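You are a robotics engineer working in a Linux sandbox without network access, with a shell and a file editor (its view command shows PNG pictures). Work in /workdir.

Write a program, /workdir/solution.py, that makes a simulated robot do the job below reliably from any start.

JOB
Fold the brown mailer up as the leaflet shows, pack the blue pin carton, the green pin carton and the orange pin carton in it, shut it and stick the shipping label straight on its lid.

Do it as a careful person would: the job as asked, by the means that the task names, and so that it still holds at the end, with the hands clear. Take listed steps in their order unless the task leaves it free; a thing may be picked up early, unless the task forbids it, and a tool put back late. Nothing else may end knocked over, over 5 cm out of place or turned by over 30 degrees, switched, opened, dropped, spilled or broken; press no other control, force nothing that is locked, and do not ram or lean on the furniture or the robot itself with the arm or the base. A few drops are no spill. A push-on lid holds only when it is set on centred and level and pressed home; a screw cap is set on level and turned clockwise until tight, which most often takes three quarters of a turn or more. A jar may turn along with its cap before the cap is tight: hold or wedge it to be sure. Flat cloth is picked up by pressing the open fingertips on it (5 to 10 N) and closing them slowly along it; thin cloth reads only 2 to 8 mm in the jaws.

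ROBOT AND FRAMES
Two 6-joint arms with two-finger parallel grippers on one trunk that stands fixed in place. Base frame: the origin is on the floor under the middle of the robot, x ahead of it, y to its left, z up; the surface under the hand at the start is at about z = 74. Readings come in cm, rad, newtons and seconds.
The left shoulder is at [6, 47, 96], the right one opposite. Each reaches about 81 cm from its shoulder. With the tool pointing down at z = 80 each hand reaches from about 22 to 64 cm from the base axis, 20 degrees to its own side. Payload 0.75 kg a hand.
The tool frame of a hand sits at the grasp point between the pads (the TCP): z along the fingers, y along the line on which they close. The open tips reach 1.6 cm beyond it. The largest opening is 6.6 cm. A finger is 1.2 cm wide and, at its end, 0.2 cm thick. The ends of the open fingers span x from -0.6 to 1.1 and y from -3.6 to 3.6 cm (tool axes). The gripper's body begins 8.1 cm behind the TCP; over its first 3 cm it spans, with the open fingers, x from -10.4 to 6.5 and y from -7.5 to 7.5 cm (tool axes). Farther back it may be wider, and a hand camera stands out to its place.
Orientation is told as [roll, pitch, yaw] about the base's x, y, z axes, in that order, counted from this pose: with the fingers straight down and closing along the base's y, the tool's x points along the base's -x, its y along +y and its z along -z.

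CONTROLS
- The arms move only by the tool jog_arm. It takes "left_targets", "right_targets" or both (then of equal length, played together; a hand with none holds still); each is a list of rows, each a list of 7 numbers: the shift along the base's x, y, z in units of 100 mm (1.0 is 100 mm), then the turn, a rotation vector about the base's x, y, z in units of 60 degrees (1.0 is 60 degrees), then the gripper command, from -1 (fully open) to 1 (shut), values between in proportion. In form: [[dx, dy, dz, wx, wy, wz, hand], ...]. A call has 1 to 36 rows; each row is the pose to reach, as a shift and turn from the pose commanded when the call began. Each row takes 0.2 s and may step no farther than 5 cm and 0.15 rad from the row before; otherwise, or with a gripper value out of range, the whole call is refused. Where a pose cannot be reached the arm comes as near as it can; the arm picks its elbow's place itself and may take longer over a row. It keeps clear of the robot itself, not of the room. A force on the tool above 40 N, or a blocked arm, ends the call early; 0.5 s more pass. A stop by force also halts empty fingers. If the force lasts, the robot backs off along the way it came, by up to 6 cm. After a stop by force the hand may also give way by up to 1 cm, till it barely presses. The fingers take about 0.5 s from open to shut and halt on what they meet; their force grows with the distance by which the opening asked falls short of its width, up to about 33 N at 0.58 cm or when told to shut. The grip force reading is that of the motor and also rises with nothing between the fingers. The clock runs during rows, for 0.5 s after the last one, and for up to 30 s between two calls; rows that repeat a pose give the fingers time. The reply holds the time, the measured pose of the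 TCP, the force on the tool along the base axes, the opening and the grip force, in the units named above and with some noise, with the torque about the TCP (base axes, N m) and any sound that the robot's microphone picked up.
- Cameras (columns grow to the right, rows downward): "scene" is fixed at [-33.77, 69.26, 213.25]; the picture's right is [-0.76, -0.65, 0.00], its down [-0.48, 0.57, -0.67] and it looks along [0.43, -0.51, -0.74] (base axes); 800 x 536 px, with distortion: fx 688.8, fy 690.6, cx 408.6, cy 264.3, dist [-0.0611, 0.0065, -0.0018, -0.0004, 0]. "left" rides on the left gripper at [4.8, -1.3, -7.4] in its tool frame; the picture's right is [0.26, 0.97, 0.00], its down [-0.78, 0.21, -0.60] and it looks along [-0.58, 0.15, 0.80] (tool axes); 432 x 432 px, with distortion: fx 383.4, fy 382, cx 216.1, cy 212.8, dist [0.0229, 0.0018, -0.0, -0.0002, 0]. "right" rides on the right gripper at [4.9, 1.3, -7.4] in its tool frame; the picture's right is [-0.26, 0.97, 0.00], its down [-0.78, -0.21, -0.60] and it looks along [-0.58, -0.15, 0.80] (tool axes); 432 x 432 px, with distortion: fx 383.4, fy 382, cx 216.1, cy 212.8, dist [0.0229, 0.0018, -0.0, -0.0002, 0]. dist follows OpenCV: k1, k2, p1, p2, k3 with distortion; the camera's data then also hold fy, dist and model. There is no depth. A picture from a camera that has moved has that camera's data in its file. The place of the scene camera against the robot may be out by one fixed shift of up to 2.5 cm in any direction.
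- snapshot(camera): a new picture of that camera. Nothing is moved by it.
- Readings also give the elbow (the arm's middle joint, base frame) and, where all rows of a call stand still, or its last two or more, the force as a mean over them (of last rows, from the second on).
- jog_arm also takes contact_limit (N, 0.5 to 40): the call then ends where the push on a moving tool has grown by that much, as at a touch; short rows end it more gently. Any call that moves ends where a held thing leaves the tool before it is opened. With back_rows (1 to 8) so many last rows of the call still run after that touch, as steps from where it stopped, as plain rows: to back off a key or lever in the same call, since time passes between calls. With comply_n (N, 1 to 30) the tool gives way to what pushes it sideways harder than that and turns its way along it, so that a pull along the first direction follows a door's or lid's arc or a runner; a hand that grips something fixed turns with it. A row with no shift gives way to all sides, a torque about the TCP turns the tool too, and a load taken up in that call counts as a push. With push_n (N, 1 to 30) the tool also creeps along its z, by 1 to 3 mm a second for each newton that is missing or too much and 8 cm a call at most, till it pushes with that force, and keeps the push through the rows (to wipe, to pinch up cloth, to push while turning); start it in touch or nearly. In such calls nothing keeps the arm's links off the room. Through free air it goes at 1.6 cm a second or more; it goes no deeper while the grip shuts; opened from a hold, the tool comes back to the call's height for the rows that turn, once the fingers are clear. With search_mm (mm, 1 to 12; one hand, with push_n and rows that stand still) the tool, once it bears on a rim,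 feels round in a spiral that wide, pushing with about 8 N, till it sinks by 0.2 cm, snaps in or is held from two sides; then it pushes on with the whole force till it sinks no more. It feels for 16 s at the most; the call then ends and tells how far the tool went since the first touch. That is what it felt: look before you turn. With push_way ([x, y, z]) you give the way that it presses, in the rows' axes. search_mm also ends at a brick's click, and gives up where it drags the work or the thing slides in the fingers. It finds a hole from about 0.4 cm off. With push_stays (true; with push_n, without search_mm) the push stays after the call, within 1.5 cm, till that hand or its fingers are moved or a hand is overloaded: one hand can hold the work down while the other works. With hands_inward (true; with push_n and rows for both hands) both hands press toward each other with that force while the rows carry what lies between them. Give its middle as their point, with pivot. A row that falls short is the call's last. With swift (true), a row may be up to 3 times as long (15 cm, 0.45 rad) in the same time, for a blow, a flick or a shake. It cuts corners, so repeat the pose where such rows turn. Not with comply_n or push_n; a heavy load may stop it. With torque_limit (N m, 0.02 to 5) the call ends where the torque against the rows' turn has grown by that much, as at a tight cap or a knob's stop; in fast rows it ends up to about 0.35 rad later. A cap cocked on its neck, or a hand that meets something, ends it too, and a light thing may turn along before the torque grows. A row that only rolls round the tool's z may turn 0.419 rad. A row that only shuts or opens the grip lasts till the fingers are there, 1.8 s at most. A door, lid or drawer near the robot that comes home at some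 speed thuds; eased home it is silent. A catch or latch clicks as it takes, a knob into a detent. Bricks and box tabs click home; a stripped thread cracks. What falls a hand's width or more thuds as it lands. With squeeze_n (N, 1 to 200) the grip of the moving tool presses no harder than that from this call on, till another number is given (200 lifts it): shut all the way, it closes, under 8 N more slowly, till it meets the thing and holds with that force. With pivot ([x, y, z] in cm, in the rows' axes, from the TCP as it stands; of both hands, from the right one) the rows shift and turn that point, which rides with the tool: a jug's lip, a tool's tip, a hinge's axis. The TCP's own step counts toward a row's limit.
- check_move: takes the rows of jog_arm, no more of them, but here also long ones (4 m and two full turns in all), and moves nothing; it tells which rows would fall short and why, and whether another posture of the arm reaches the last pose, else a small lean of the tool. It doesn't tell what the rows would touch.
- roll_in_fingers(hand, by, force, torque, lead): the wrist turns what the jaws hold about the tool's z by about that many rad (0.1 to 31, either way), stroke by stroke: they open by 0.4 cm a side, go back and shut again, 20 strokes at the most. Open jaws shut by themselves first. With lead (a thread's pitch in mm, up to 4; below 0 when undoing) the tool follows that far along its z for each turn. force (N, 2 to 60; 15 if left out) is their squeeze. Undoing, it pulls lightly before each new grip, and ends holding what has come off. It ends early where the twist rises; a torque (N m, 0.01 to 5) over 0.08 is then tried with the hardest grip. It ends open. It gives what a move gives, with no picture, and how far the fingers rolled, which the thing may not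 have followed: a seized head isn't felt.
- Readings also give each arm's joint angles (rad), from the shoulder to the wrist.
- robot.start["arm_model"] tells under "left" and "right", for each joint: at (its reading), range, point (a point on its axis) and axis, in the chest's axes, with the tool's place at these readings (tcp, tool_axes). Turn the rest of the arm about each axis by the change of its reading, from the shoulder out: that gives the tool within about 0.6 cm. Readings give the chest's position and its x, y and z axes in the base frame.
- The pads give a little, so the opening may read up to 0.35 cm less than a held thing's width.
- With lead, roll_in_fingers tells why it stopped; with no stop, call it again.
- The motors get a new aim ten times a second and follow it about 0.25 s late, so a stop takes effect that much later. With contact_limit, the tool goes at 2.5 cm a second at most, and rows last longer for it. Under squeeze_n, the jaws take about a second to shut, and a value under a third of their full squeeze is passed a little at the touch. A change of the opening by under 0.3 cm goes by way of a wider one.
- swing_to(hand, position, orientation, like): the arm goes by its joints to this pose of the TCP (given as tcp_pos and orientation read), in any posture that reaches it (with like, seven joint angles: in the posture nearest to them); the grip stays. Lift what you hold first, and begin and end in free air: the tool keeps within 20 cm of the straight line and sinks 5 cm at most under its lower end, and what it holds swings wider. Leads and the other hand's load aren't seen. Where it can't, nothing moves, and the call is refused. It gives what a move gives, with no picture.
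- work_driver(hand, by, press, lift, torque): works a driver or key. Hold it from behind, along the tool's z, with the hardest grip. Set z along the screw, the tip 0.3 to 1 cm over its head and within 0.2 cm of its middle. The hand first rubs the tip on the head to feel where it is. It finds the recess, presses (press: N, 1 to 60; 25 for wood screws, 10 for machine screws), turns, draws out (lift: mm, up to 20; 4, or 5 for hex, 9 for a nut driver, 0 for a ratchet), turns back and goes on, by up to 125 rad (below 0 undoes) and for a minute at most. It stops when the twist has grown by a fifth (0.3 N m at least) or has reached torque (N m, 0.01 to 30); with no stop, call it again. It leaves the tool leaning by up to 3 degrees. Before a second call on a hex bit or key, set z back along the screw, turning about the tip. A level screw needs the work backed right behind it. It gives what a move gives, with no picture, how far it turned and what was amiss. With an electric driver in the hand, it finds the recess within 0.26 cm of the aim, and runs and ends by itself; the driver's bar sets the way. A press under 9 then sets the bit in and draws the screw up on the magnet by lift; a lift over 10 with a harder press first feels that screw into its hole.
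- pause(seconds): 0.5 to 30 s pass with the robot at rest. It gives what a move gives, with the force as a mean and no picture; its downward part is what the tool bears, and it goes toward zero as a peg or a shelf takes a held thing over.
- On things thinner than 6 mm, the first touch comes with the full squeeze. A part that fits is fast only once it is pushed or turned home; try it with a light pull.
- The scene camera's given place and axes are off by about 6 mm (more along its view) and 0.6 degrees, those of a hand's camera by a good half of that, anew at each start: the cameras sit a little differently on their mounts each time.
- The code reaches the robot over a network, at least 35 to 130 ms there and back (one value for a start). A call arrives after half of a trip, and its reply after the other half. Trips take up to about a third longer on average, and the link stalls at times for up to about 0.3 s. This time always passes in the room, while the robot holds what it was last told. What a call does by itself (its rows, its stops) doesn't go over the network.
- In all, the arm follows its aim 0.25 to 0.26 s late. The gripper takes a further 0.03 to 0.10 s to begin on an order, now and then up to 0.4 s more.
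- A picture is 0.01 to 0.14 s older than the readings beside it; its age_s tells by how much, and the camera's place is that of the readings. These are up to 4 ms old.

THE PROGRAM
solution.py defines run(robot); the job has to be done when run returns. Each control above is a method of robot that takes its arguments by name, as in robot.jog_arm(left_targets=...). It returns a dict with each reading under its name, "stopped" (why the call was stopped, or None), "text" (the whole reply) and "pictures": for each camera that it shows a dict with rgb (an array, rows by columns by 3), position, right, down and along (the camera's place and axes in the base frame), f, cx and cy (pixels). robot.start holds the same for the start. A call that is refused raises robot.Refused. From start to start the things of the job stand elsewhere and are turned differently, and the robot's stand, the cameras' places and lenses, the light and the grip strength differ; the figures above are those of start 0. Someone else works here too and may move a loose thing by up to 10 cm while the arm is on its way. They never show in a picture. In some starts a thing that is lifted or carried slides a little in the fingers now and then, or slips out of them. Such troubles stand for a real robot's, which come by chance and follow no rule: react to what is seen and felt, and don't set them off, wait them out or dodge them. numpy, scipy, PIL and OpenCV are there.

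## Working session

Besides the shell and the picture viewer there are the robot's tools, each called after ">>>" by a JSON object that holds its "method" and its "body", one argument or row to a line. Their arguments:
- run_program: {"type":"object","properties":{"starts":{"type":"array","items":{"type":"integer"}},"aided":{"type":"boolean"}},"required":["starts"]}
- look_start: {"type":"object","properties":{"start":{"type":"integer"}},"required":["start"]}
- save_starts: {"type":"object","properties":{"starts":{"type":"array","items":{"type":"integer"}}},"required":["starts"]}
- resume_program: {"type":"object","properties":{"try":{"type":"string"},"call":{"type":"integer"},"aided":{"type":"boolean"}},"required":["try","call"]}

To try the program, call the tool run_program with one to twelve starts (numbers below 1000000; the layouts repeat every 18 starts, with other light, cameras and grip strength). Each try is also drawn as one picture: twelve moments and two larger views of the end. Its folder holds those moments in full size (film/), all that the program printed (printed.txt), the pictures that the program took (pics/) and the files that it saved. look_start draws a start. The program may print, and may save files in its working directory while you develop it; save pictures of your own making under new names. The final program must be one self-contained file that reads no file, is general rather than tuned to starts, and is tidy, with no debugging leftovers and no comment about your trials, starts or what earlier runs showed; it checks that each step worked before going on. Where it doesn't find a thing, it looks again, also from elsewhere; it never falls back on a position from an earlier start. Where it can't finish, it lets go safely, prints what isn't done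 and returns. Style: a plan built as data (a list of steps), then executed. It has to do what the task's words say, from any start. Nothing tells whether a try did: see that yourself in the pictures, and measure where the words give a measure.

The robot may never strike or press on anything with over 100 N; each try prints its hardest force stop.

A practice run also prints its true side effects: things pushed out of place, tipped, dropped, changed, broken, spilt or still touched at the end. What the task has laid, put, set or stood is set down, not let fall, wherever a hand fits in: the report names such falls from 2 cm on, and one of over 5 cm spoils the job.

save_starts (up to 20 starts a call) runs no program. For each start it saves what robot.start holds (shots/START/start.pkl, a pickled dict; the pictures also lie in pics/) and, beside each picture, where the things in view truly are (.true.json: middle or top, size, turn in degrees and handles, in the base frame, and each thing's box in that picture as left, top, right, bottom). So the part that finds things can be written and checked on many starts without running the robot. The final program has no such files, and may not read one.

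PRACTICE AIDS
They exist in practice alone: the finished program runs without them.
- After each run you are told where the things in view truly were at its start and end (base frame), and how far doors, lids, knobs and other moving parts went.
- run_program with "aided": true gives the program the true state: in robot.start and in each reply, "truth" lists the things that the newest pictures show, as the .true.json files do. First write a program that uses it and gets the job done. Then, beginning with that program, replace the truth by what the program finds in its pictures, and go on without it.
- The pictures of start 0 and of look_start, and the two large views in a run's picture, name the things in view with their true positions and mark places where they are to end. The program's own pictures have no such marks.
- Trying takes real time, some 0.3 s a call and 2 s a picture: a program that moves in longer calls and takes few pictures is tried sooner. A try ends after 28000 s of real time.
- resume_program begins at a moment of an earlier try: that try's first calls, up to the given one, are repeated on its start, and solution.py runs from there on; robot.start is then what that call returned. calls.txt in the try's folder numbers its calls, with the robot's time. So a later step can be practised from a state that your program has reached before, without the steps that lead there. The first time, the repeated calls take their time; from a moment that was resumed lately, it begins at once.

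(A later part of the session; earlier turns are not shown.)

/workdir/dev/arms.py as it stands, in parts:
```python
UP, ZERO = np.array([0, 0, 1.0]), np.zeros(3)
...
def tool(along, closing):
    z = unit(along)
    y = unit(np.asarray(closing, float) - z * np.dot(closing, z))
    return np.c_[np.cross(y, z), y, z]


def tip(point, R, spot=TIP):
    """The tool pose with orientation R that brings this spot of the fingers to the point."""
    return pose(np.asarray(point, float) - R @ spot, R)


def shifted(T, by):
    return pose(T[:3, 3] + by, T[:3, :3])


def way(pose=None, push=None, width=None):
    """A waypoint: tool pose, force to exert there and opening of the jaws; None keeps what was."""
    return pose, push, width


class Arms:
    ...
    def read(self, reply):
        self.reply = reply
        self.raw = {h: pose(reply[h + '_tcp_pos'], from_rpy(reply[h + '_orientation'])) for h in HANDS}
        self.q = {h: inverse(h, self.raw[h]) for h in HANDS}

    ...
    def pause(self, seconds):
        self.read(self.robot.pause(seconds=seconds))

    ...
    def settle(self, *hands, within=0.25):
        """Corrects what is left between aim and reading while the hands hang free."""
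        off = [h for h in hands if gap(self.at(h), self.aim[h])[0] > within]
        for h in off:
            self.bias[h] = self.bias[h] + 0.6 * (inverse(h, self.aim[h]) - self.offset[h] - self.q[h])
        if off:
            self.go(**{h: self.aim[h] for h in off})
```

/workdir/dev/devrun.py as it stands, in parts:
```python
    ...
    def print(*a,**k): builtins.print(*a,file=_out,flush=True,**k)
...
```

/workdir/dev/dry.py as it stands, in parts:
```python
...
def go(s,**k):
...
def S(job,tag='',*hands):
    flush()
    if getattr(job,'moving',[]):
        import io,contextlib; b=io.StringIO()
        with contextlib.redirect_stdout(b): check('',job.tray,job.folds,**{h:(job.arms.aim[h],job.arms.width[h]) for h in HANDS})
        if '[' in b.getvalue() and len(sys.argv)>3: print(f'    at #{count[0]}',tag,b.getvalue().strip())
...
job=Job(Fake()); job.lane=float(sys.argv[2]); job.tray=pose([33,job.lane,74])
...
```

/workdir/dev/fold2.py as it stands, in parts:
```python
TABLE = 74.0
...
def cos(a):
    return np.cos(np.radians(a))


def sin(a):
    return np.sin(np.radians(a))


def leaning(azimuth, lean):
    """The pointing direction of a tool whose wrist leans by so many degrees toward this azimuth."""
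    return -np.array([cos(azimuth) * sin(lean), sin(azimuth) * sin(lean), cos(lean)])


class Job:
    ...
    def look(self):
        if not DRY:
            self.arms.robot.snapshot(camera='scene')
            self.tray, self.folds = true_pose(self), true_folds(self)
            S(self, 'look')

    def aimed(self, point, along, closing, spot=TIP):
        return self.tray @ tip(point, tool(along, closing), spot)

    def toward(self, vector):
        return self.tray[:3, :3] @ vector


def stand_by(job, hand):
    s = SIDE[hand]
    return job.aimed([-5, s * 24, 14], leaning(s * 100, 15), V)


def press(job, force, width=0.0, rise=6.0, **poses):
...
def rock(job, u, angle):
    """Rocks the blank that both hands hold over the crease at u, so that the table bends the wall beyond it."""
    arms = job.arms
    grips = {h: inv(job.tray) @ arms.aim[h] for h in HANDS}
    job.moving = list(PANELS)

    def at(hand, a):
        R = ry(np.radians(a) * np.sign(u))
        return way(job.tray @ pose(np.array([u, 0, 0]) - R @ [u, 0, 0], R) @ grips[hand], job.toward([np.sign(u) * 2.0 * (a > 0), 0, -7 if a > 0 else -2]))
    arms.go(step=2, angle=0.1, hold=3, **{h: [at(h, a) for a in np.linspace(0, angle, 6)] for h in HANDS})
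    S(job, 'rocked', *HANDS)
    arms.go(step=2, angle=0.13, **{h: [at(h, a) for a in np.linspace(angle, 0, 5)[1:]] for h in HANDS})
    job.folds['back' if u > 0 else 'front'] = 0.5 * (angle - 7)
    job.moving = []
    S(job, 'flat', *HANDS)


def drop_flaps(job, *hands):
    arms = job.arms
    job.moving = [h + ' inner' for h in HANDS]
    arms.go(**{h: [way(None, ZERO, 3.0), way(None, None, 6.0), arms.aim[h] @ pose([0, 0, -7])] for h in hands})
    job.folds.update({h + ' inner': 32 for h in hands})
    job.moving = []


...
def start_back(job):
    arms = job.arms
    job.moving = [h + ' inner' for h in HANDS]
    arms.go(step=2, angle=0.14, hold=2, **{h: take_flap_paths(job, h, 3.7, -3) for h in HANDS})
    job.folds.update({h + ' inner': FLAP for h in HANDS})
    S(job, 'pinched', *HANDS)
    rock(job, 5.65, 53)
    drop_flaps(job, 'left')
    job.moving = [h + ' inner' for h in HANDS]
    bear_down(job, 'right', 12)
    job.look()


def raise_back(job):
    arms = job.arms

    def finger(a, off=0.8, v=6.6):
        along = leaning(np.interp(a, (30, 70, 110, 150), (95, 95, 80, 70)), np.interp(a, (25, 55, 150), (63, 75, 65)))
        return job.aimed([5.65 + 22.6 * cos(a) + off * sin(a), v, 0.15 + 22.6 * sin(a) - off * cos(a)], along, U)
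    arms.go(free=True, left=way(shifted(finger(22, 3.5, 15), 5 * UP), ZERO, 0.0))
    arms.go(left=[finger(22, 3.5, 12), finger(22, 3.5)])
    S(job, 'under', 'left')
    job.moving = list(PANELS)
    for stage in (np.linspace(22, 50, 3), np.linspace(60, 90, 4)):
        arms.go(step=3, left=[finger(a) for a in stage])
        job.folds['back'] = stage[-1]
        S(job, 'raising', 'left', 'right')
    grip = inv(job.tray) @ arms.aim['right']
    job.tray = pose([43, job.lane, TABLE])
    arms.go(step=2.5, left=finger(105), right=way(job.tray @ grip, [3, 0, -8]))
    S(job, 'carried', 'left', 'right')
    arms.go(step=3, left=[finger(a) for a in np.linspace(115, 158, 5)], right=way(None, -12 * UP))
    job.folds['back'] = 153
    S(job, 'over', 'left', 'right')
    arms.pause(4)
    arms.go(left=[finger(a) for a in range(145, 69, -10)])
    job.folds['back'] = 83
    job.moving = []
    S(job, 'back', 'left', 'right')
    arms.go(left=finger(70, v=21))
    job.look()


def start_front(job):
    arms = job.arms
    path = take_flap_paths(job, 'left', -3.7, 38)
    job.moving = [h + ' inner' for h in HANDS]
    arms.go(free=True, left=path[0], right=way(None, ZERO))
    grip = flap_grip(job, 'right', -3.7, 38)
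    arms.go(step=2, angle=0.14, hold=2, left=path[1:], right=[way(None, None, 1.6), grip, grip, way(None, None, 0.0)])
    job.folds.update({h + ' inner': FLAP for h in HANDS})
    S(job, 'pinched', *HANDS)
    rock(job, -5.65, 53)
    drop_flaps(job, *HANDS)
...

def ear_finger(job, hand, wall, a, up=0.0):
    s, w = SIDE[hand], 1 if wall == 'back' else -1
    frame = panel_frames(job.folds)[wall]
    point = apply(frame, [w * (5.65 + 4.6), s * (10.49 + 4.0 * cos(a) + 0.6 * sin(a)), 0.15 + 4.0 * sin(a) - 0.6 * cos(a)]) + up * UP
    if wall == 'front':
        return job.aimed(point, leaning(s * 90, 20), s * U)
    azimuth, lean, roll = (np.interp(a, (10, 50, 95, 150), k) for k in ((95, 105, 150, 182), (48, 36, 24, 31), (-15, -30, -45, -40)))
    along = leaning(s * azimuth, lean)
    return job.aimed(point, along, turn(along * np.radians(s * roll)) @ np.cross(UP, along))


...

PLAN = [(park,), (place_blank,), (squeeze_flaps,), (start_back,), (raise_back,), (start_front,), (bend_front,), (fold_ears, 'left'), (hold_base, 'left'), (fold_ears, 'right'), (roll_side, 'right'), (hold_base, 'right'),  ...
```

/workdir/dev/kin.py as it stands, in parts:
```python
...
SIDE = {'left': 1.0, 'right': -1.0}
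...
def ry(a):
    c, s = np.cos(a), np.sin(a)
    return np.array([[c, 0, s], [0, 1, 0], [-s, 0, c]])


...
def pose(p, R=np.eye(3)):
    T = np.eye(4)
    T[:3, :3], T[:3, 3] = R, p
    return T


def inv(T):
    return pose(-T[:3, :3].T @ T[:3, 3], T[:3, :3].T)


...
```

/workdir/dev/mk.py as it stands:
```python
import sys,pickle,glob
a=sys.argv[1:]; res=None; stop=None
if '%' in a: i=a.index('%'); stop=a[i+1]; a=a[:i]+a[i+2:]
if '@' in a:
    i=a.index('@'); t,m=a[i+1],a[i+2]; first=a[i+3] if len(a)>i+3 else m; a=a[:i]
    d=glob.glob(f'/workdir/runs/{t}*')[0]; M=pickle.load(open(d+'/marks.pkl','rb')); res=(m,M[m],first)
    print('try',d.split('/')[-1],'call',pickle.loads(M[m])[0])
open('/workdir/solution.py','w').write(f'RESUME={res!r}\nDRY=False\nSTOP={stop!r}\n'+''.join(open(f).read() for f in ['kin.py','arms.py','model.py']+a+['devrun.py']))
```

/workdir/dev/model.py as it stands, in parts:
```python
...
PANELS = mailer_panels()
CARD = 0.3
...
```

```bash
cd /workdir/dev; python3 - <<'E'
s=open('fold2.py').read()
a=s.index('def raise_back('); b=s.index('def ear_finger')
new='''def raise_back(job):
    arms = job.arms

    def finger(a, off=0.8, v=7.0):
        along = leaning(np.interp(a, (30, 70, 110, 150), (95, 90, 75, 62)), np.interp(a, (25, 55, 150), (63, 75, 68)))
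        return job.aimed([5.65 + 22.6 * cos(a) + off * sin(a), v, 0.15 + 22.6 * sin(a) - off * cos(a)], along, U)
    arms.go(free=True, left=way(shifted(finger(22, 5.5, 15), 6 * UP), ZERO, 0.0))
    arms.go(left=[finger(22, 5.5, 12), finger(22, 5.5)])
    S(job, 'under', 'left')
    job.moving = list(PANELS)
    for stage in (np.linspace(22, 90, 7), np.linspace(100, 146, 5)):
        arms.go(step=3, left=[finger(a) for a in stage])
        job.folds['back'] = min(stage[-1], 137)
        S(job, 'raising', 'left', 'right')
    arms.pause(9)
    S(job, 'held', 'left')
    arms.go(left=[finger(a) for a in range(135, 64, -10)] + [finger(65, v=21)])
    job.folds['back'] = 79
    job.moving = []
    job.look()


def carry(job):
    arms = job.arms
    goal = pose([44, job.lane, TABLE])
    grip = inv(job.tray) @ arms.aim['right']
    arms.go(free=True, left=stand_by(job, 'left'), right=way(None, ZERO))
    job.moving = list(PANELS)
    arms.go(step=2, right=shifted(goal @ grip, 0.3 * UP))
    job.tray = goal
    drop_flaps(job, 'right')
    job.look()


def lift_front(job, angle=70, load=12.0):
    arms = job.arms
    slip = np.zeros(3)

    def finger(a, back=0.0, up=0.0):
        point = [-5.65 - (7.3 + back) * cos(a), -8.3, (7.3 + back) * sin(a) + up] + slip
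        return job.tray @ tip(point, ry(-np.radians(9 + 0.15 * a)) @ tool(leaning(90, 18), U), np.array([1.0, -1.5, 1.6]))

    def astray():
        return job.tray[:3, :3].T @ (arms.at('left')[:3, 3] - finger(0)[:3, 3])

    def thrust(a):
        return job.toward([load * cos(a), 0, -load * sin(a)])
    hold = job.aimed([2.5, -10.0, CARD], leaning(-98, 46), -U, np.array([1.0, 0, 1.6]))
    arms.go(free=True, left=[job.aimed([-12, 20, 12], leaning(100, 15), V), way(finger(0, 1.0, 6), ZERO, 3.0)], right=[stand_by(job, 'right'), shifted(hold, job.toward([-2, -4, 8]))])
    press(job, 22, rise=4, right=hold)
    arms.go(step=2, left=finger(0, 1.0, 0.6))
    arms.settle('left', within=0.2)
    arms.go(step=0.4, left=way(finger(0, 1.0), -7 * UP))
    slip += astray() * UP
    S(job, 'land', 'left')
    down = arms.push['right']
    arms.go(step=0.3, left=[way(finger(0), thrust(0) - 5 * UP), way(None, thrust(0) - 2 * UP)], right=way(None, down - 0.6 * thrust(0)))
    slip += astray() * U
    S(job, f'load {slip}', 'left', 'right')
    job.moving = ['front']
    angles = np.linspace(0, angle, 9)[1:]
    arms.go(step=1, left=[way(finger(a), thrust(a) + 2.5 * UP * cos(a)) for a in angles], right=[way(None, down - 0.6 * thrust(0) * cos(a)) for a in angles])
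    job.folds['front'] = angle
    S(job, 'up', 'left', 'right')
    arms.go(step=1.5, left=way(finger(angle, 1.5), ZERO), right=way(None, down))
    job.folds['front'] = 33
    job.moving = []
    S(job, 'off', 'left')


def bend_front(job):
    arms = job.arms

    def finger(a, r=5.5, off=0.4):
        R = ry(-np.radians(np.interp(a, (25, 70, 140), (14, 24, 15)))) @ tool(leaning(90, 18), U)
        return job.tray @ tip([-5.65 - r * cos(a) - off * sin(a), -7.5, 0.15 + r * sin(a) - off * cos(a)], R)
    arms.go(step=2.5, left=[way(finger(42, 10.5), None, 0.0), finger(15, 8.8)])
    job.moving = ['front']
    for stage, end in (([finger(22, 7.2), finger(35, 6.0)] + [finger(a) for a in np.linspace(50, 90, 4)], 90), ([finger(a) for a in np.linspace(105, 142, 4)], 137)):
        arms.go(step=1.2, left=stage)
        job.folds['front'] = end
        S(job, 'front', 'left', 'right')
    arms.pause(9)
    S(job, 'held', 'left')
    arms.go(step=1.5, left=[finger(a) for a in (120, 100, 80)] + [finger(70, 5.5, 1.5), shifted(finger(70, 5.5, 1.5), 6 * UP)])
    job.folds['front'] = 80
    job.moving = []
    job.look()


'''
s=s[:a]+new+s[b:]
s=s.replace("(start_front,), (bend_front,)","(carry,), (lift_front,), (bend_front,)").replace("rock(job, 5.65, 53)","rock(job, 5.65, 55)").replace("angle=0.1, hold=3,","angle=0.1, hold=6,")
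open('fold2.py','w').write(s)
E
python3 dry.py fold2.py 3 0 2>&1 | grep -v Warn | cut -c1-230 | sed -n '4,26p'; python3 mk.py fold2.py % fold_ears_left @ 015 start_back
```

```text
== start_back () 20 # 12
  #13 line 180 start_back n=13: [r feeder 0.2 rail@6]
    at #13 pinched l d=32 q3=54 q4=27 q5=-21 [left inner:finger 0.0] | r d=35 q3=50 q4=25 q5=-7 [right inner:finger 0.0] | gap 34.2
    at #18 bears l d=31 q3=41 q4=36 q5=-9 | r d=35 q3=51 q4=25 q5=-10 [right inner:finger 0.0] | gap 37.4
== raise_back () 33 # 18
  #20 line 197 raise_back n=4: [l left wing 0.4 rail@3]
    at #20 under l d=57 q3=75 q4=58 q5=-112 [left wing:rail 0.4] | r d=35 q3=51 q4=25 q5=-10 [right inner:finger 0.0] | gap 34.0
    at #21 raising l d=40 q3=87 q4=65 q5=-123 [tuck:finger 0.6] | r d=35 q3=51 q4=25 q5=-10 [right inner:finger 0.0] | gap 25.9
    at #22 raising l d=30 q3=92 q4=64 q5=-139 [tuck:finger 0.0] | r d=35 q3=51 q4=25 q5=-10 [right inner:finger 0.0] | gap 27.5
    at #22 held l d=30 q3=92 q4=64 q5=-139 [tuck:finger 0.0] | r d=35 q3=51 q4=25 q5=-10 [right inner:finger 0.0] | gap 27.5
== carry () 56 # 23
== lift_front () 63 # 26
  #28 line 49 press n=1: [r right wing 0.0 rail@0]
  #29 line 50 press n=2: [r right wing 0.0 rail@0]
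  #30 line 52 press n=2: [r right wing 0.3 rail@0]
    at #35 up l d=53 q3=-12 q4=41 q5=-23 | r d=46 q3=78 q4=33 q5=-120 [right wing:rail 0.4] | gap 3.2
== bend_front () 78 # 36
    at #38 front l d=52 q3=-16 q4=36 q5=-21 [front:finger 0.6] | r d=46 q3=78 q4=33 q5=-120 [right front ear:rail 0.1] [right wing:rail 0.4] | gap 3.1
  #39 line 269 bend_front n=8: [hands 1.8 @7]
    at #39 front l d=55 q3=-2 q4=44 q5=-35 | r d=46 q3=78 q4=33 q5=-120 [front:finger 0.4] [right front ear:finger 0.0] [right wing:rail 0.4] | gap 1.8
    at #39 held l d=55 q3=-2 q4=44 q5=-35 | r d=46 q3=78 q4=33 q5=-120 [front:finger 0.4] [right front ear:finger 0.0] [right wing:rail 0.4] | gap 1.8
== fold_ears ('left',) 97 # 40
  #42 line 298 fold_ears n=3: [l left back ear 0.5 finger@2]
try 015_start7 call 31
```

```bash
cd /workdir/dev; sed -i 's/\[2.5, -10.0, CARD\], leaning(-98, 46)/[2.7, -10.7, CARD], leaning(-94, 50)/; s/finger(22, 5.5, 15)/finger(22, 5.5, 15.5)/; s/def finger(a, off=0.8, v=7.0)/def finger(a, off=0.8, v=7.3)/' fold2.py; python3 dry.py fold2.py 3 0 2>&1 | grep -v Warn | cut -c1-230 | sed -n '14,22p'; python3 mk.py fold2.py % hold_base_left @ 015 start_back
```

```text
== carry () 56 # 23
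== lift_front () 63 # 26
  #28 line 49 press n=1: [r right wing 0.0 rail@0]
  #29 line 50 press n=2: [r right wing 0.5 rail@0] [r right inner 0.5 cam@1]
  #30 line 52 press n=2: [r right inner 0.0 cam@1]
    at #35 up l d=53 q3=-12 q4=41 q5=-23 | r d=47 q3=82 q4=40 q5=-125 [right inner:cam 0.0] | gap 4.8
== bend_front () 78 # 36
    at #38 front l d=52 q3=-16 q4=36 q5=-21 [front:finger 0.6] | r d=47 q3=82 q4=40 q5=-125 [right inner:cam 0.0] | gap 5.2
    at #39 front l d=55 q3=-2 q4=44 q5=-35 | r d=47 q3=82 q4=40 q5=-125 [right front ear:finger 0.5] [right inner:cam 0.0] | gap 2.8
try 015_start7 call 31
```

>>> {"method": "resume_program", "body": {
  "try": "015_start7",
  "call": 31,
  "aided": true
}}

```text
start 7: the program ran to its end; ended at 157 s after 44 calls; force stops 1, the hardest at 44 N; side effects: mailer is still touched; mailer left front ear is still touched; picture: runs/018_start7/film.png
truly, at the start (base frame, cm): brown mailer middle [34.5, -1.0, 74.1], turned -88.0 degrees; blue pin carton middle [51.0, 28.6, 74.8], turned -180.0 degrees; brown mailer inside top [34.9, -1.0, 74.3], turned -88.0 degrees; green pin carton middle [52.8, 21.8, 74.8], turned -9.0 degrees; orange pin carton middle [55.2, 35.8, 74.8], turned -17.0 degrees; shipping label middle [43.1, -52.7, 81.5], turned -108.0 degrees; brown mailer right outer wall middle [35.1, -15.5, 74.1], turned to -0.0 degrees (shut 90.0, open 0.0); brown mailer left inner wall middle [33.7, 21.4, 74.1], turned to 0.0 degrees (shut 90.0, open 0.0); brown mailer right front ear middle [25.8, -14.4, 74.1], turned to -0.0 degrees (shut 90.0, open 0.0); brown mailer left wall top middle [33.8, 17.5, 74.1], turned to 0.0 degrees (shut 90.0, open 0.0); brown mailer right wall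 top middle [35.2, -19.5, 74.1], turned to 0.0 degrees (shut 90.0, open 0.0); brown mailer front wall middle [25.2, -1.4, 74.1], turned to -0.0 degrees (shut 90.0, open 0.0); brown mailer right back ear middle [44.2, -13.7, 74.1], turned to 0.0 degrees (shut 90.0, open 0.0); brown mailer left outer wall middle [34.0, 13.5, 74.1], turned to -0.0 degrees (shut 90.0, open 0.0); brown mailer back wall middle [43.8, -0.7, 74.1], turned to -0.0 degrees (shut 90.0, open 0.0); brown mailer left back ear middle [43.2, 12.3, 74.1], turned to 0.0 degrees (shut 90.0, open 0.0)
truly, at the end (base frame, cm): brown mailer middle [46.2, 2.2, 74.2], turned -92.0 degrees; blue pin carton middle [34.3, 48.1, 74.8], turned -90.0 degrees; green pin carton middle [26.4, 47.9, 74.8], turned 90.0 degrees; orange pin carton middle [42.4, 48.6, 74.8], turned -91.0 degrees; shipping label middle [43.1, -52.7, 81.5], turned -108.0 degrees; brown mailer left front ear middle [37.5, 15.5, 74.2], turned to -0.1 degrees (shut 90.0, open 0.0); brown mailer right outer wall middle [45.7, -12.3, 74.2], turned to 0.1 degrees (shut 90.0, open 0.0); brown mailer right back ear middle [53.1, -11.1, 77.2], turned to -1.0 degrees (shut 90.0, open 0.0); brown mailer right wall top middle [45.6, -16.3, 74.2], turned to 0.9 degrees (shut 90.0, open 0.0); brown mailer right front ear middle [36.6, -10.5, 74.2], turned to 1.3 degrees (shut 90.0, open 0.0); brown mailer left outer wall middle [46.8, 16.7, 74.2], turned to -0.0 degrees (shut 90.0, open 0.0); brown mailer left wall top middle [46.9, 20.6, 74.2], turned to 0.5 degrees (shut 90.0, open 0.0); brown mailer right inner wall middle [45.5, -19.6, 76.1], turned to 32.1 degrees (shut 90.0, open 0.0); brown mailer left inner wall middle [47.0, 24.1, 75.9],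 turned to 28.8 degrees (shut 90.0, open 0.0); brown mailer back wall middle [53.6, 1.9, 77.4], turned to 62.5 degrees (shut 90.0, open 0.0); brown mailer front wall middle [37.0, 2.5, 74.2], turned to -0.0 degrees (shut 90.0, open 0.0)
truly, parts that move: brown mailer right outer wall turns from 90 (shut) to 0 (open) degrees: -0 at the start, -4.5 to 5.8 on the way, 0.1 at the end; brown mailer left inner wall turns from 90 (shut) to 0 (open) degrees: 0 at the start, 0 to 59.1 on the way, 28.8 at the end; brown mailer right front ear turns from 90 (shut) to 0 (open) degrees: -0 at the start, -0 to 1.4 on the way, 1.3 at the end; brown mailer left wall top turns from 90 (shut) to 0 (open) degrees: 0 at the start, -0.6 to 7.5 on the way, 0.5 at the end; brown mailer right wall top turns from 90 (shut) to 0 (open) degrees: 0 at the start, -0.3 to 6.8 on the way, 0.9 at the end; brown mailer front wall turns from 90 (shut) to 0 (open) degrees: -0 at the start, -0 to 1.1 on the way, -0 at the end; brown mailer right back ear turns from 90 (shut) to 0 (open) degrees: 0 at the start, -2.4 to 0.1 on the way, -1 at the end; brown mailer left outer wall turns from 90 (shut) to 0 (open) degrees: -0 at the start, -4.4 to 4.4 on the way, -0 at the end
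```

```bash
cd /workdir; cat $(ls -d runs/* | tail -1)/out.txt
```

```text
== start_back call 31 t 56.3
[32] pinched l: e[-0.09 -0.   -0.03] F[-2.  2.  2.] w0.21 r: e[ 0.03  0.01 -0.11] F[-2. -2.  1.] w0.21 | [31.2, 1.8, 74.2] y1 t0 Lo=4 Lt=7 Li=51 Ro=6 Rt=6 Ri=51
[33] rocked l: e[ 0.11 -0.27  0.2 ] F[-6. -0.  8.] w0.25 r: e[0.11 0.1  0.44] F[-7. -3. 16.] w0.25 | [34.4, 2.1, 78.7] y1 t47 front~87 back~8 Lo=-4 Lt=7 Li=59 Ro=-4 Rt=3 Ri=64
[34] flat l: e[ 0.2   0.01 -0.05] F[ 3. -0. -0.] w0.21 r: e[ 0.06 -0.03 -0.33] F[ 3.  0. -2.] w0.21 | [31.5, 1.8, 74.5] y0 t3 back~30 Lt=8 Li=55 Rt=7 Ri=57
[37] bears r: e[ 0.01 -0.08 -0.07] F[-1. -4. 18.] w0.23 | [31.5, 1.9, 74.2] y-1 t0 back~16 Li=30 Ri=62
[38] look | [31.5, 1.9, 74.2] y-1 t0 back~16 Li=30 Ri=62
== raise_back call 38 t 69.9
[40] under l: e[0.15 0.21 0.16] F[-7.  3.  1.] w0.0 | [31.6, 1.9, 74.4] y-1 t1 back=16 Li~30 Ri=61
[41] raising l: e[ 0.2   0.23 -0.09] F[ 5. -1. -2.] w0.0 r: e[-0.09  0.03 -0.08] F[0. 0. 9.] w0.23 | [30.8, 1.9, 75.7] y1 t6 back=79 lid=10 Li~30 Ro=2 Rt=4 Ri=60
[42] raising l: e[ 0.29 -0.13  0.13] F[1. 0. 2.] w0.0 r: e[-0.09  0.04 -0.08] F[ 1.  0. 10.] w0.23 | [30.8, 1.9, 74.1] y1 t0 back~134 lid=10 Li~30 Ri=60
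[43] held l: e[ 0.16 -0.05 -0.02] F[1. 1. 2.] w0.0 | [30.8, 1.9, 74.1] y1 t0 back~134 lid=10 Li~30 Ri=60 Rbe=-2
[45] look | [30.8, 1.9, 74.2] y1 t0 front~2 back=77 Li~30 Ri=60
== carry call 45 t 94.3
[49] look | [44.0, 3.1, 74.1] y0 t0 back~71 Li=29 Ri=33
== lift_front call 49 t 101.1
[55] press r: e[-0.03 -0.02 -0.02] F[ 1.  0. 24.] w0.0 | [44.0, 3.1, 74.2] y0 t0 back=72 Li~29 Ri=32
[58] land l: e[ 0.09  0.12 -0.07] F[-1.  4. 12.] w2.94 | [44.0, 3.1, 74.2] y0 t0 back=72 Li~29 Ri=32
[59] load [ 0.42  0.   -0.07] l: e[0.42 0.17 0.05] F[-13.   4.   2.] w3.23 r: e[-0.58  0.26 -0.08] F[ 3. -3. 24.] w0.0 | [44.0, 3.1, 74.1] y0 t0 back=72 Li~29 Ri=32
[60] up l: e[ 1.63  1.93 -1.68] F[-3.  5.  1.] w2.98 r: e[-0.62  0.48 -0.03] F[ 0. -0. 20.] w0.0 | [45.4, 3.3, 74.1] y-2 t0 back=72 Li~29 Ri=32
[61] off l: e[-0.27  0.   -0.52] F[ 1. -0. -3.] w2.98 | [45.4, 3.3, 74.1] y-2 t0 back=72 Li~29 Ri=32
== bend_front call 61 t 119.2
[63] front l: e[0.16 0.04 0.07] F[-3.  6.  2.] w0.0 r: e[-0.61  0.47 -0.02] F[ 0.  3. 19.] w0.0 | [45.4, 3.3, 74.1] y-2 t0 back=72 Li~29 Ri=32
[64] front l: e[-0.03 -0.09 -0.03] F[-5.  6.  1.] w0.0 r: e[-0.61  0.46 -0.02] F[ 1.  2. 18.] w0.0 | [45.4, 3.3, 74.1] y-2 t0 back=72 Li~29 Ri=32
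[65] held l: e[ 0.05 -0.18  0.03] F[-1.  2.  0.] w0.0 | [45.4, 3.3, 74.1] y-2 t0 back=72 Li~29 Ri=32
[67] look | [45.4, 3.3, 74.1] y-2 t0 back=72 Li~29 Ri=32
== fold_ears_left call 67 t 138.8
[70] left back ear l: e[-0.09  0.08 -0.09] F[-3.  5.  1.] w0.0 | [45.4, 3.3, 74.1] y-2 t0 back=60 Li~29 Lbe=150 Ri=32
[73] off l: e[ 0.18  0.11 -0.07] F[ 4. -4. -2.] w0.0 | [45.4, 3.2, 74.1] y-2 t0 back=60 Li=29 Lbe=84 Ri=32
   ! 75 ['stopped in row 3 (left hand): the force on the tool passed its limit at 44 N (the readings are from after the stop); the commanded pose is now the measured one']
Traceback (most recent call last):
  File "solution.py", line 738, in run
    p[0](job,*p[1:])
    ~~~~^^^^^^^^^^^^
  File "solution.py", line 586, in fold_ears
    arms.go(step=2, **{hand: start})
    ~~~~~~~^^^^^^^^^^^^^^^^^^^^^^^^^
  File "solution.py", line 208, in go
    self.send({h: commands[h][first:first + 36] for h in HANDS}, free)
    ~~~~~~~~~^^^^^^^^^^^^^^^^^^^^^^^^^^^^^^^^^^^^^^^^^^^^^^^^^^^^^^^^^
  File "solution.py", line 243, in send
    raise Trouble(f'the arms were stopped: {self.reply["stopped"]}')
<run_path>.Trouble: the arms were stopped: stopped in row 3 (left hand): the force on the tool passed its limit at 44 N (the readings are from after the stop); the commanded pose is now the measured one
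```

```bash
cd /workdir; cat mont.py; ls runs/018_start7/film; python3 -c "
from PIL import Image
im=Image.open('runs/018_start7/film.png'); print(im.size)
import glob
print(Image.open(sorted(glob.glob('runs/018_start7/film/*'))[-1]).size)"
```

```text
import sys
from PIL import Image, ImageDraw
def mont(files,out,cols=3,scale=1.0):
    ims=[Image.open(f).convert('RGB') for f in files]
    w=max(i.width for i in ims);h=max(i.height for i in ims)
    w=int(w*scale);h=int(h*scale)
    rows=(len(ims)+cols-1)//cols
    W=Image.new('RGB',(w*cols,h*rows))
    for k,(i,f) in enumerate(zip(ims,files)):
        i=i.resize((int(i.width*scale),int(i.height*scale)),Image.LANCZOS)
        ImageDraw.Draw(i).text((3,3),f.split('/')[-1],fill=(255,255,0))
        W.paste(i,((k%cols)*w,(k//cols)*h))
    W.save(out)
if __name__=='__main__':
    mont(sys.argv[4:],sys.argv[1],int(sys.argv[2]),float(sys.argv[3]))
00_54s.png
01_60s.png
02_70s.png
03_77s.png
04_94s.png
05_101s.png
06_107s.png
07_114s.png
08_136s.png
09_139s.png
10_156s.png
11_157s.png
(1280, 1000)
(640, 400)
```

View /workdir/runs/018_start7/film.png

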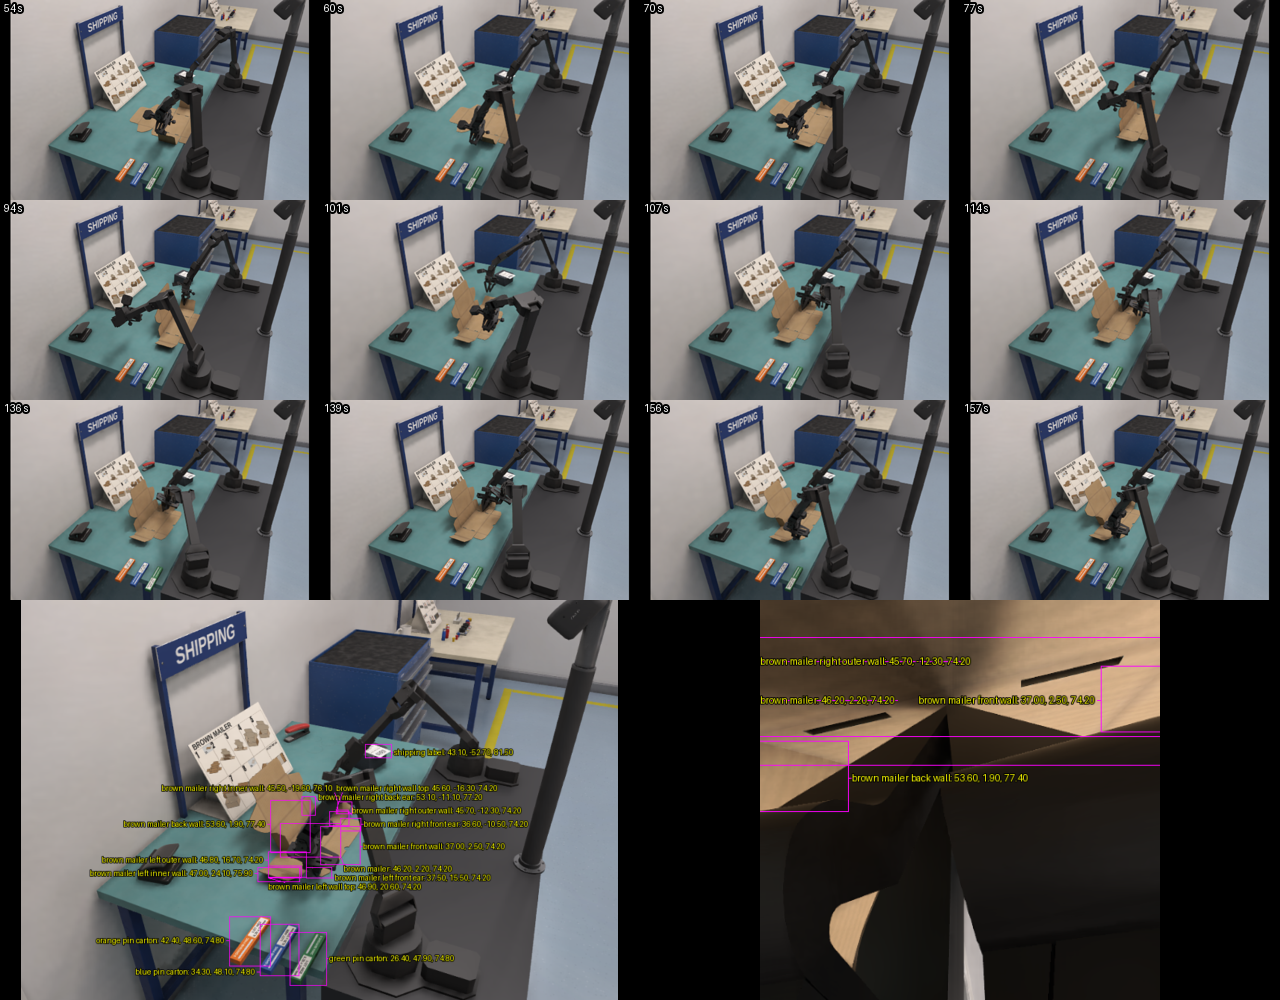

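```bash
cd /workdir/dev; cat > x1.py <<'E'


def back_ear(job, hand='left'):
    arms, s, wall = job.arms, SIDE[hand], 'back'
    start = ear_finger(job, hand, wall, -15)
    outside = shifted(start, job.toward([0, s * 4, 2.5]))
    arms.go(free=True, **{hand: [way(job.aimed([-12, 18, 12], leaning(100, 15), V), ZERO, 0.0), shifted(outside, job.toward([-3, s * 5, 4])), outside]})
    S(job, 'outside', hand)
    arms.go(step=2, **{hand: start})
    job.moving = ['left back ear']
    for stage in ((5, 25, 45), (65, 85, 105), (125, 145, 165)):
        arms.go(step=1.3, **{hand: [ear_finger(job, hand, wall, a) for a in stage]})
        S(job, 'ear', hand)
    arms.pause(1)
    arms.go(step=1.5, **{hand: [ear_finger(job, hand, wall, 130), ear_finger(job, hand, wall, 100, 1)]})
    job.folds['left back ear'] = 88
    S(job, 'eased', hand)
    arms.go(**{hand: shifted(arms.aim[hand], job.toward([-3, s * 7, 6]))})
    job.look()


def probe_back(job):
    arms = job.arms

    def finger(a, off=0.8, v=7.0):
        return job.aimed([5.65 + 22 * cos(a) + off * sin(a), v, 0.15 + 22 * sin(a) - off * cos(a)], leaning(92, 72), U)
    arms.go(free=True, left=finger(52, v=24))
    arms.go(left=finger(52))
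    job.moving = ['back', 'lid', 'tuck']
    for a in (70, 80, 90, 100):
        arms.go(left=finger(a))
        S(job, f'push {a}', 'left')
    arms.go(left=[finger(80), finger(60), finger(60, v=24)])
    S(job, 'free')
    arms.pause(3)
    job.look()


PLAN = [(back_ear,), (probe_back,), (hold_base, 'right'), (roll_side, 'left')]
E
python3 mk.py fold2.py x1.py @ 018 fold_ears_left back_ear
```

```text
try 018_start7 call 67
```

>>> {"method": "resume_program", "body": {
  "try": "018_start7",
  "call": 67,
  "aided": true
}}

```text
start 7: the program ran to its end; ended at 206 s after 38 calls; force stops 0; side effects: none; picture: runs/019_start7/film.png
truly, at the start (base frame, cm): brown mailer middle [34.5, -1.0, 74.1], turned -88.0 degrees; blue pin carton middle [51.0, 28.6, 74.8], turned -180.0 degrees; brown mailer inside top [34.9, -1.0, 74.3], turned -88.0 degrees; green pin carton middle [52.8, 21.8, 74.8], turned -9.0 degrees; orange pin carton middle [55.2, 35.8, 74.8], turned -17.0 degrees; shipping label middle [43.1, -52.7, 81.5], turned -108.0 degrees; brown mailer right outer wall middle [35.1, -15.5, 74.1], turned to -0.0 degrees (shut 90.0, open 0.0); brown mailer left inner wall middle [33.7, 21.4, 74.1], turned to 0.0 degrees (shut 90.0, open 0.0); brown mailer right front ear middle [25.8, -14.4, 74.1], turned to -0.0 degrees (shut 90.0, open 0.0); brown mailer left wall top middle [33.8, 17.5, 74.1], turned to 0.0 degrees (shut 90.0, open 0.0); brown mailer right wall top middle [35.2, -19.5, 74.1], turned to 0.0 degrees (shut 90.0, open 0.0); brown mailer front wall middle [25.2, -1.4, 74.1], turned to -0.0 degrees (shut 90.0, open 0.0); brown mailer right back ear middle [44.2, -13.7, 74.1], turned to 0.0 degrees (shut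 90.0, open 0.0); brown mailer left outer wall middle [34.0, 13.5, 74.1], turned to -0.0 degrees (shut 90.0, open 0.0); brown mailer back wall middle [43.8, -0.7, 74.1], turned to -0.0 degrees (shut 90.0, open 0.0); brown mailer left back ear middle [43.2, 12.3, 74.1], turned to 0.0 degrees (shut 90.0, open 0.0)
truly, at the end (base frame, cm): brown mailer middle [44.7, 2.8, 74.1], turned -90.0 degrees; blue pin carton middle [34.3, 48.1, 74.8], turned -90.0 degrees; brown mailer inside top [45.1, 2.8, 74.3], turned -90.0 degrees; green pin carton middle [26.4, 47.9, 74.8], turned 90.0 degrees; orange pin carton middle [42.4, 48.6, 74.8], turned -91.0 degrees; shipping label middle [43.1, -52.7, 81.5], turned -108.0 degrees; brown mailer left back ear middle [48.8, 13.5, 78.2], turned to 85.0 degrees (shut 90.0, open 0.0); brown mailer left front ear middle [37.9, 15.8, 77.5], turned to 0.3 degrees (shut 90.0, open 0.0); brown mailer right front ear middle [37.8, -10.2, 77.5], turned to 0.5 degrees (shut 90.0, open 0.0); brown mailer left lid wing middle [53.5, 15.2, 86.5], turned to 0.1 degrees (shut 90.0, open 0.0); brown mailer right inner wall middle [44.6, -19.1, 76.0], turned to 30.1 degrees (shut 90.0, open 0.0); brown mailer left outer wall middle [44.7, 17.3, 74.2], turned to 0.1 degrees (shut 90.0, open 0.0); brown mailer right wall top middle [44.6, -15.7, 74.2], turned to 0.3 degrees (shut 90.0, open 0.0); brown mailer front wall middle [37.8, 2.8, 77.6], turned to 70.6 degrees (shut 90.0, open 0.0); brown mailer right outer wall middle [44.6, -11.7, 74.1], turned to -0.0 degrees (shut 90.0, open 0.0); brown mailer lid middle [53.4, 2.7, 86.6], turned to 1.0 degrees (shut 90.0, open 0.0)
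truly, parts that move: brown mailer right outer wall turns from 90 (shut) to 0 (open) degrees: -0 at the start, -3.9 to 5.8 on the way, -0 at the end; brown mailer left inner wall turns from 90 (shut) to 0 (open) degrees: 0 at the start, 0 to 58.4 on the way, 44 at the end; brown mailer right front ear turns from 90 (shut) to 0 (open) degrees: -0 at the start, -0 to 0.6 on the way, 0.5 at the end; brown mailer left wall top turns from 90 (shut) to 0 (open) degrees: 0 at the start, -1.8 to 7.1 on the way, -0.6 at the end; brown mailer right wall top turns from 90 (shut) to 0 (open) degrees: 0 at the start, -0.5 to 7 on the way, 0.3 at the end; brown mailer front wall turns from 90 (shut) to 0 (open) degrees: -0 at the start, -0 to 121.2 on the way, 70.6 at the end; brown mailer right back ear turns from 90 (shut) to 0 (open) degrees: 0 at the start, -2.6 to 0.1 on the way, -1.1 at the end; brown mailer left outer wall turns from 90 (shut) to 0 (open) degrees: -0 at the start, -3.7 to 4.4 on the way, 0.1 at the end
```

```bash
cd /workdir; cat $(ls -d runs/* | tail -1)/out.txt
```

```text
== back_ear call 67 t 138.9
[68] outside l: e[-0.35 -0.2  -0.11] F[-4.  2.  1.] w0.0 | [44.5, 2.9, 74.2] y1 t0 front~71 back=73 Li=29 Ri=30
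[70] ear l: e[ 0.85  1.02 -0.32] F[ 5.  3. -1.] w0.0 | [44.5, 2.9, 74.4] y1 t1 front~70 back~74 Li=29 Lbe=14 Ro=2 Ri=30
[71] ear l: e[ 0.07  0.12 -0.13] F[-4.  4.  0.] w0.0 | [44.5, 2.8, 74.3] y1 t1 front~70 back=63 Li~29 Lbe=104 Ri=30
[72] ear l: e[ 0.06  0.18 -0.09] F[-4.  5.  2.] w0.0 | [44.5, 2.9, 74.2] y0 t0 front~74 back=54 Li~29 Lbe=156 Ri=30
[74] eased l: e[ 0.2   0.11 -0.38] F[ 4. -3. -2.] w0.0 | [44.5, 2.8, 74.2] y0 t0 front~74 back=55 Li~29 Lbe=97 Ri=30
[76] look | [44.5, 2.8, 74.2] y0 t0 front=71 back=56 Li=29 Lbe=85 Ri=30
== probe_back call 76 t 155.4
[79] push 70 l: e[-0.07 -0.29 -0.07] F[ 7. -2. -1.] w0.0 | [44.5, 2.8, 74.2] y0 t0 front~73 back=74 Li~29 Lbe~85 Ri=30
[80] push 80 l: e[ 0.09 -0.17 -0.18] F[ 6. -2. -1.] w0.0 | [44.5, 2.8, 74.2] y0 t0 front~73 back=82 Li~29 Lbe~85 Ri=30
[81] push 90 l: e[ 0.07 -0.06 -0.24] F[ 5. -1. -1.] w0.0 | [44.5, 2.8, 74.2] y0 t0 front~73 back=91 Li~29 Lbe~85 Ri=30
[82] push 100 l: e[ 0.36  0.18 -0.17] F[ 7. -2. -2.] w0.0 | [44.5, 2.8, 74.2] y0 t0 front~73 back=92 lid=11 tuck=2 Li~29 Lbe~85 Ri=30
[83] free | [44.5, 2.9, 74.2] y0 t0 front=71 back=78 tuck~2 Li~29 Lbe~85 Ri=30
[85] look | [44.5, 2.9, 74.2] y0 t0 front=71 back=78 tuck~2 Li~29 Lbe=85 Ri=30
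== hold_base_right call 85 t 170.9
[93] press r: e[ 0.02 -0.04 -0.  ] F[ 4.  2. 21.] w0.0 | [44.5, 3.0, 74.1] y0 t0 front=71 back=77 Li=29 Lbe~85 Ri=30
== roll_side_left call 93 t 185.6
[96] outer l: e[-0.08  0.02 -0.4 ] F[-0.  1. -3.] w0.0 | [44.6, 2.6, 74.1] y0 t0 front=71 back=76 Li=44 Lbe=85 Ri~30
[97] outer l: e[ 0.01 -0.   -0.  ] F[-3.  4.  1.] w0.0 | [44.6, 2.6, 74.1] y0 t0 front=71 back=76 Li~44 Lbe=85 Ri~30
[98] opened l: e[ 0.13 -0.02 -0.37] F[ 3. -5. -2.] w6.59 | [44.6, 2.6, 74.1] y0 t0 front=71 back=76 Li~44 Lbe=85 Ri~30
[101] down l: e[ 0.06  0.02 -0.01] F[ 2. -1.  1.] w6.59 | [44.7, 2.8, 74.1] y0 t0 front=71 back=76 Li=44 Lbe=85 Ri=30
[102] squeezed l: e[ 0.16  0.01 -0.38] F[ 3. -4. -3.] w0.0 | [44.7, 2.8, 74.1] y0 t0 front=71 back=76 Li=44 Lbe=85 Ri=30
[105] look | [44.7, 2.8, 74.1] y0 t0 front=71 back~76 Li~44 Lbe=85 Ri=30
== end call 105 t 206.2
```

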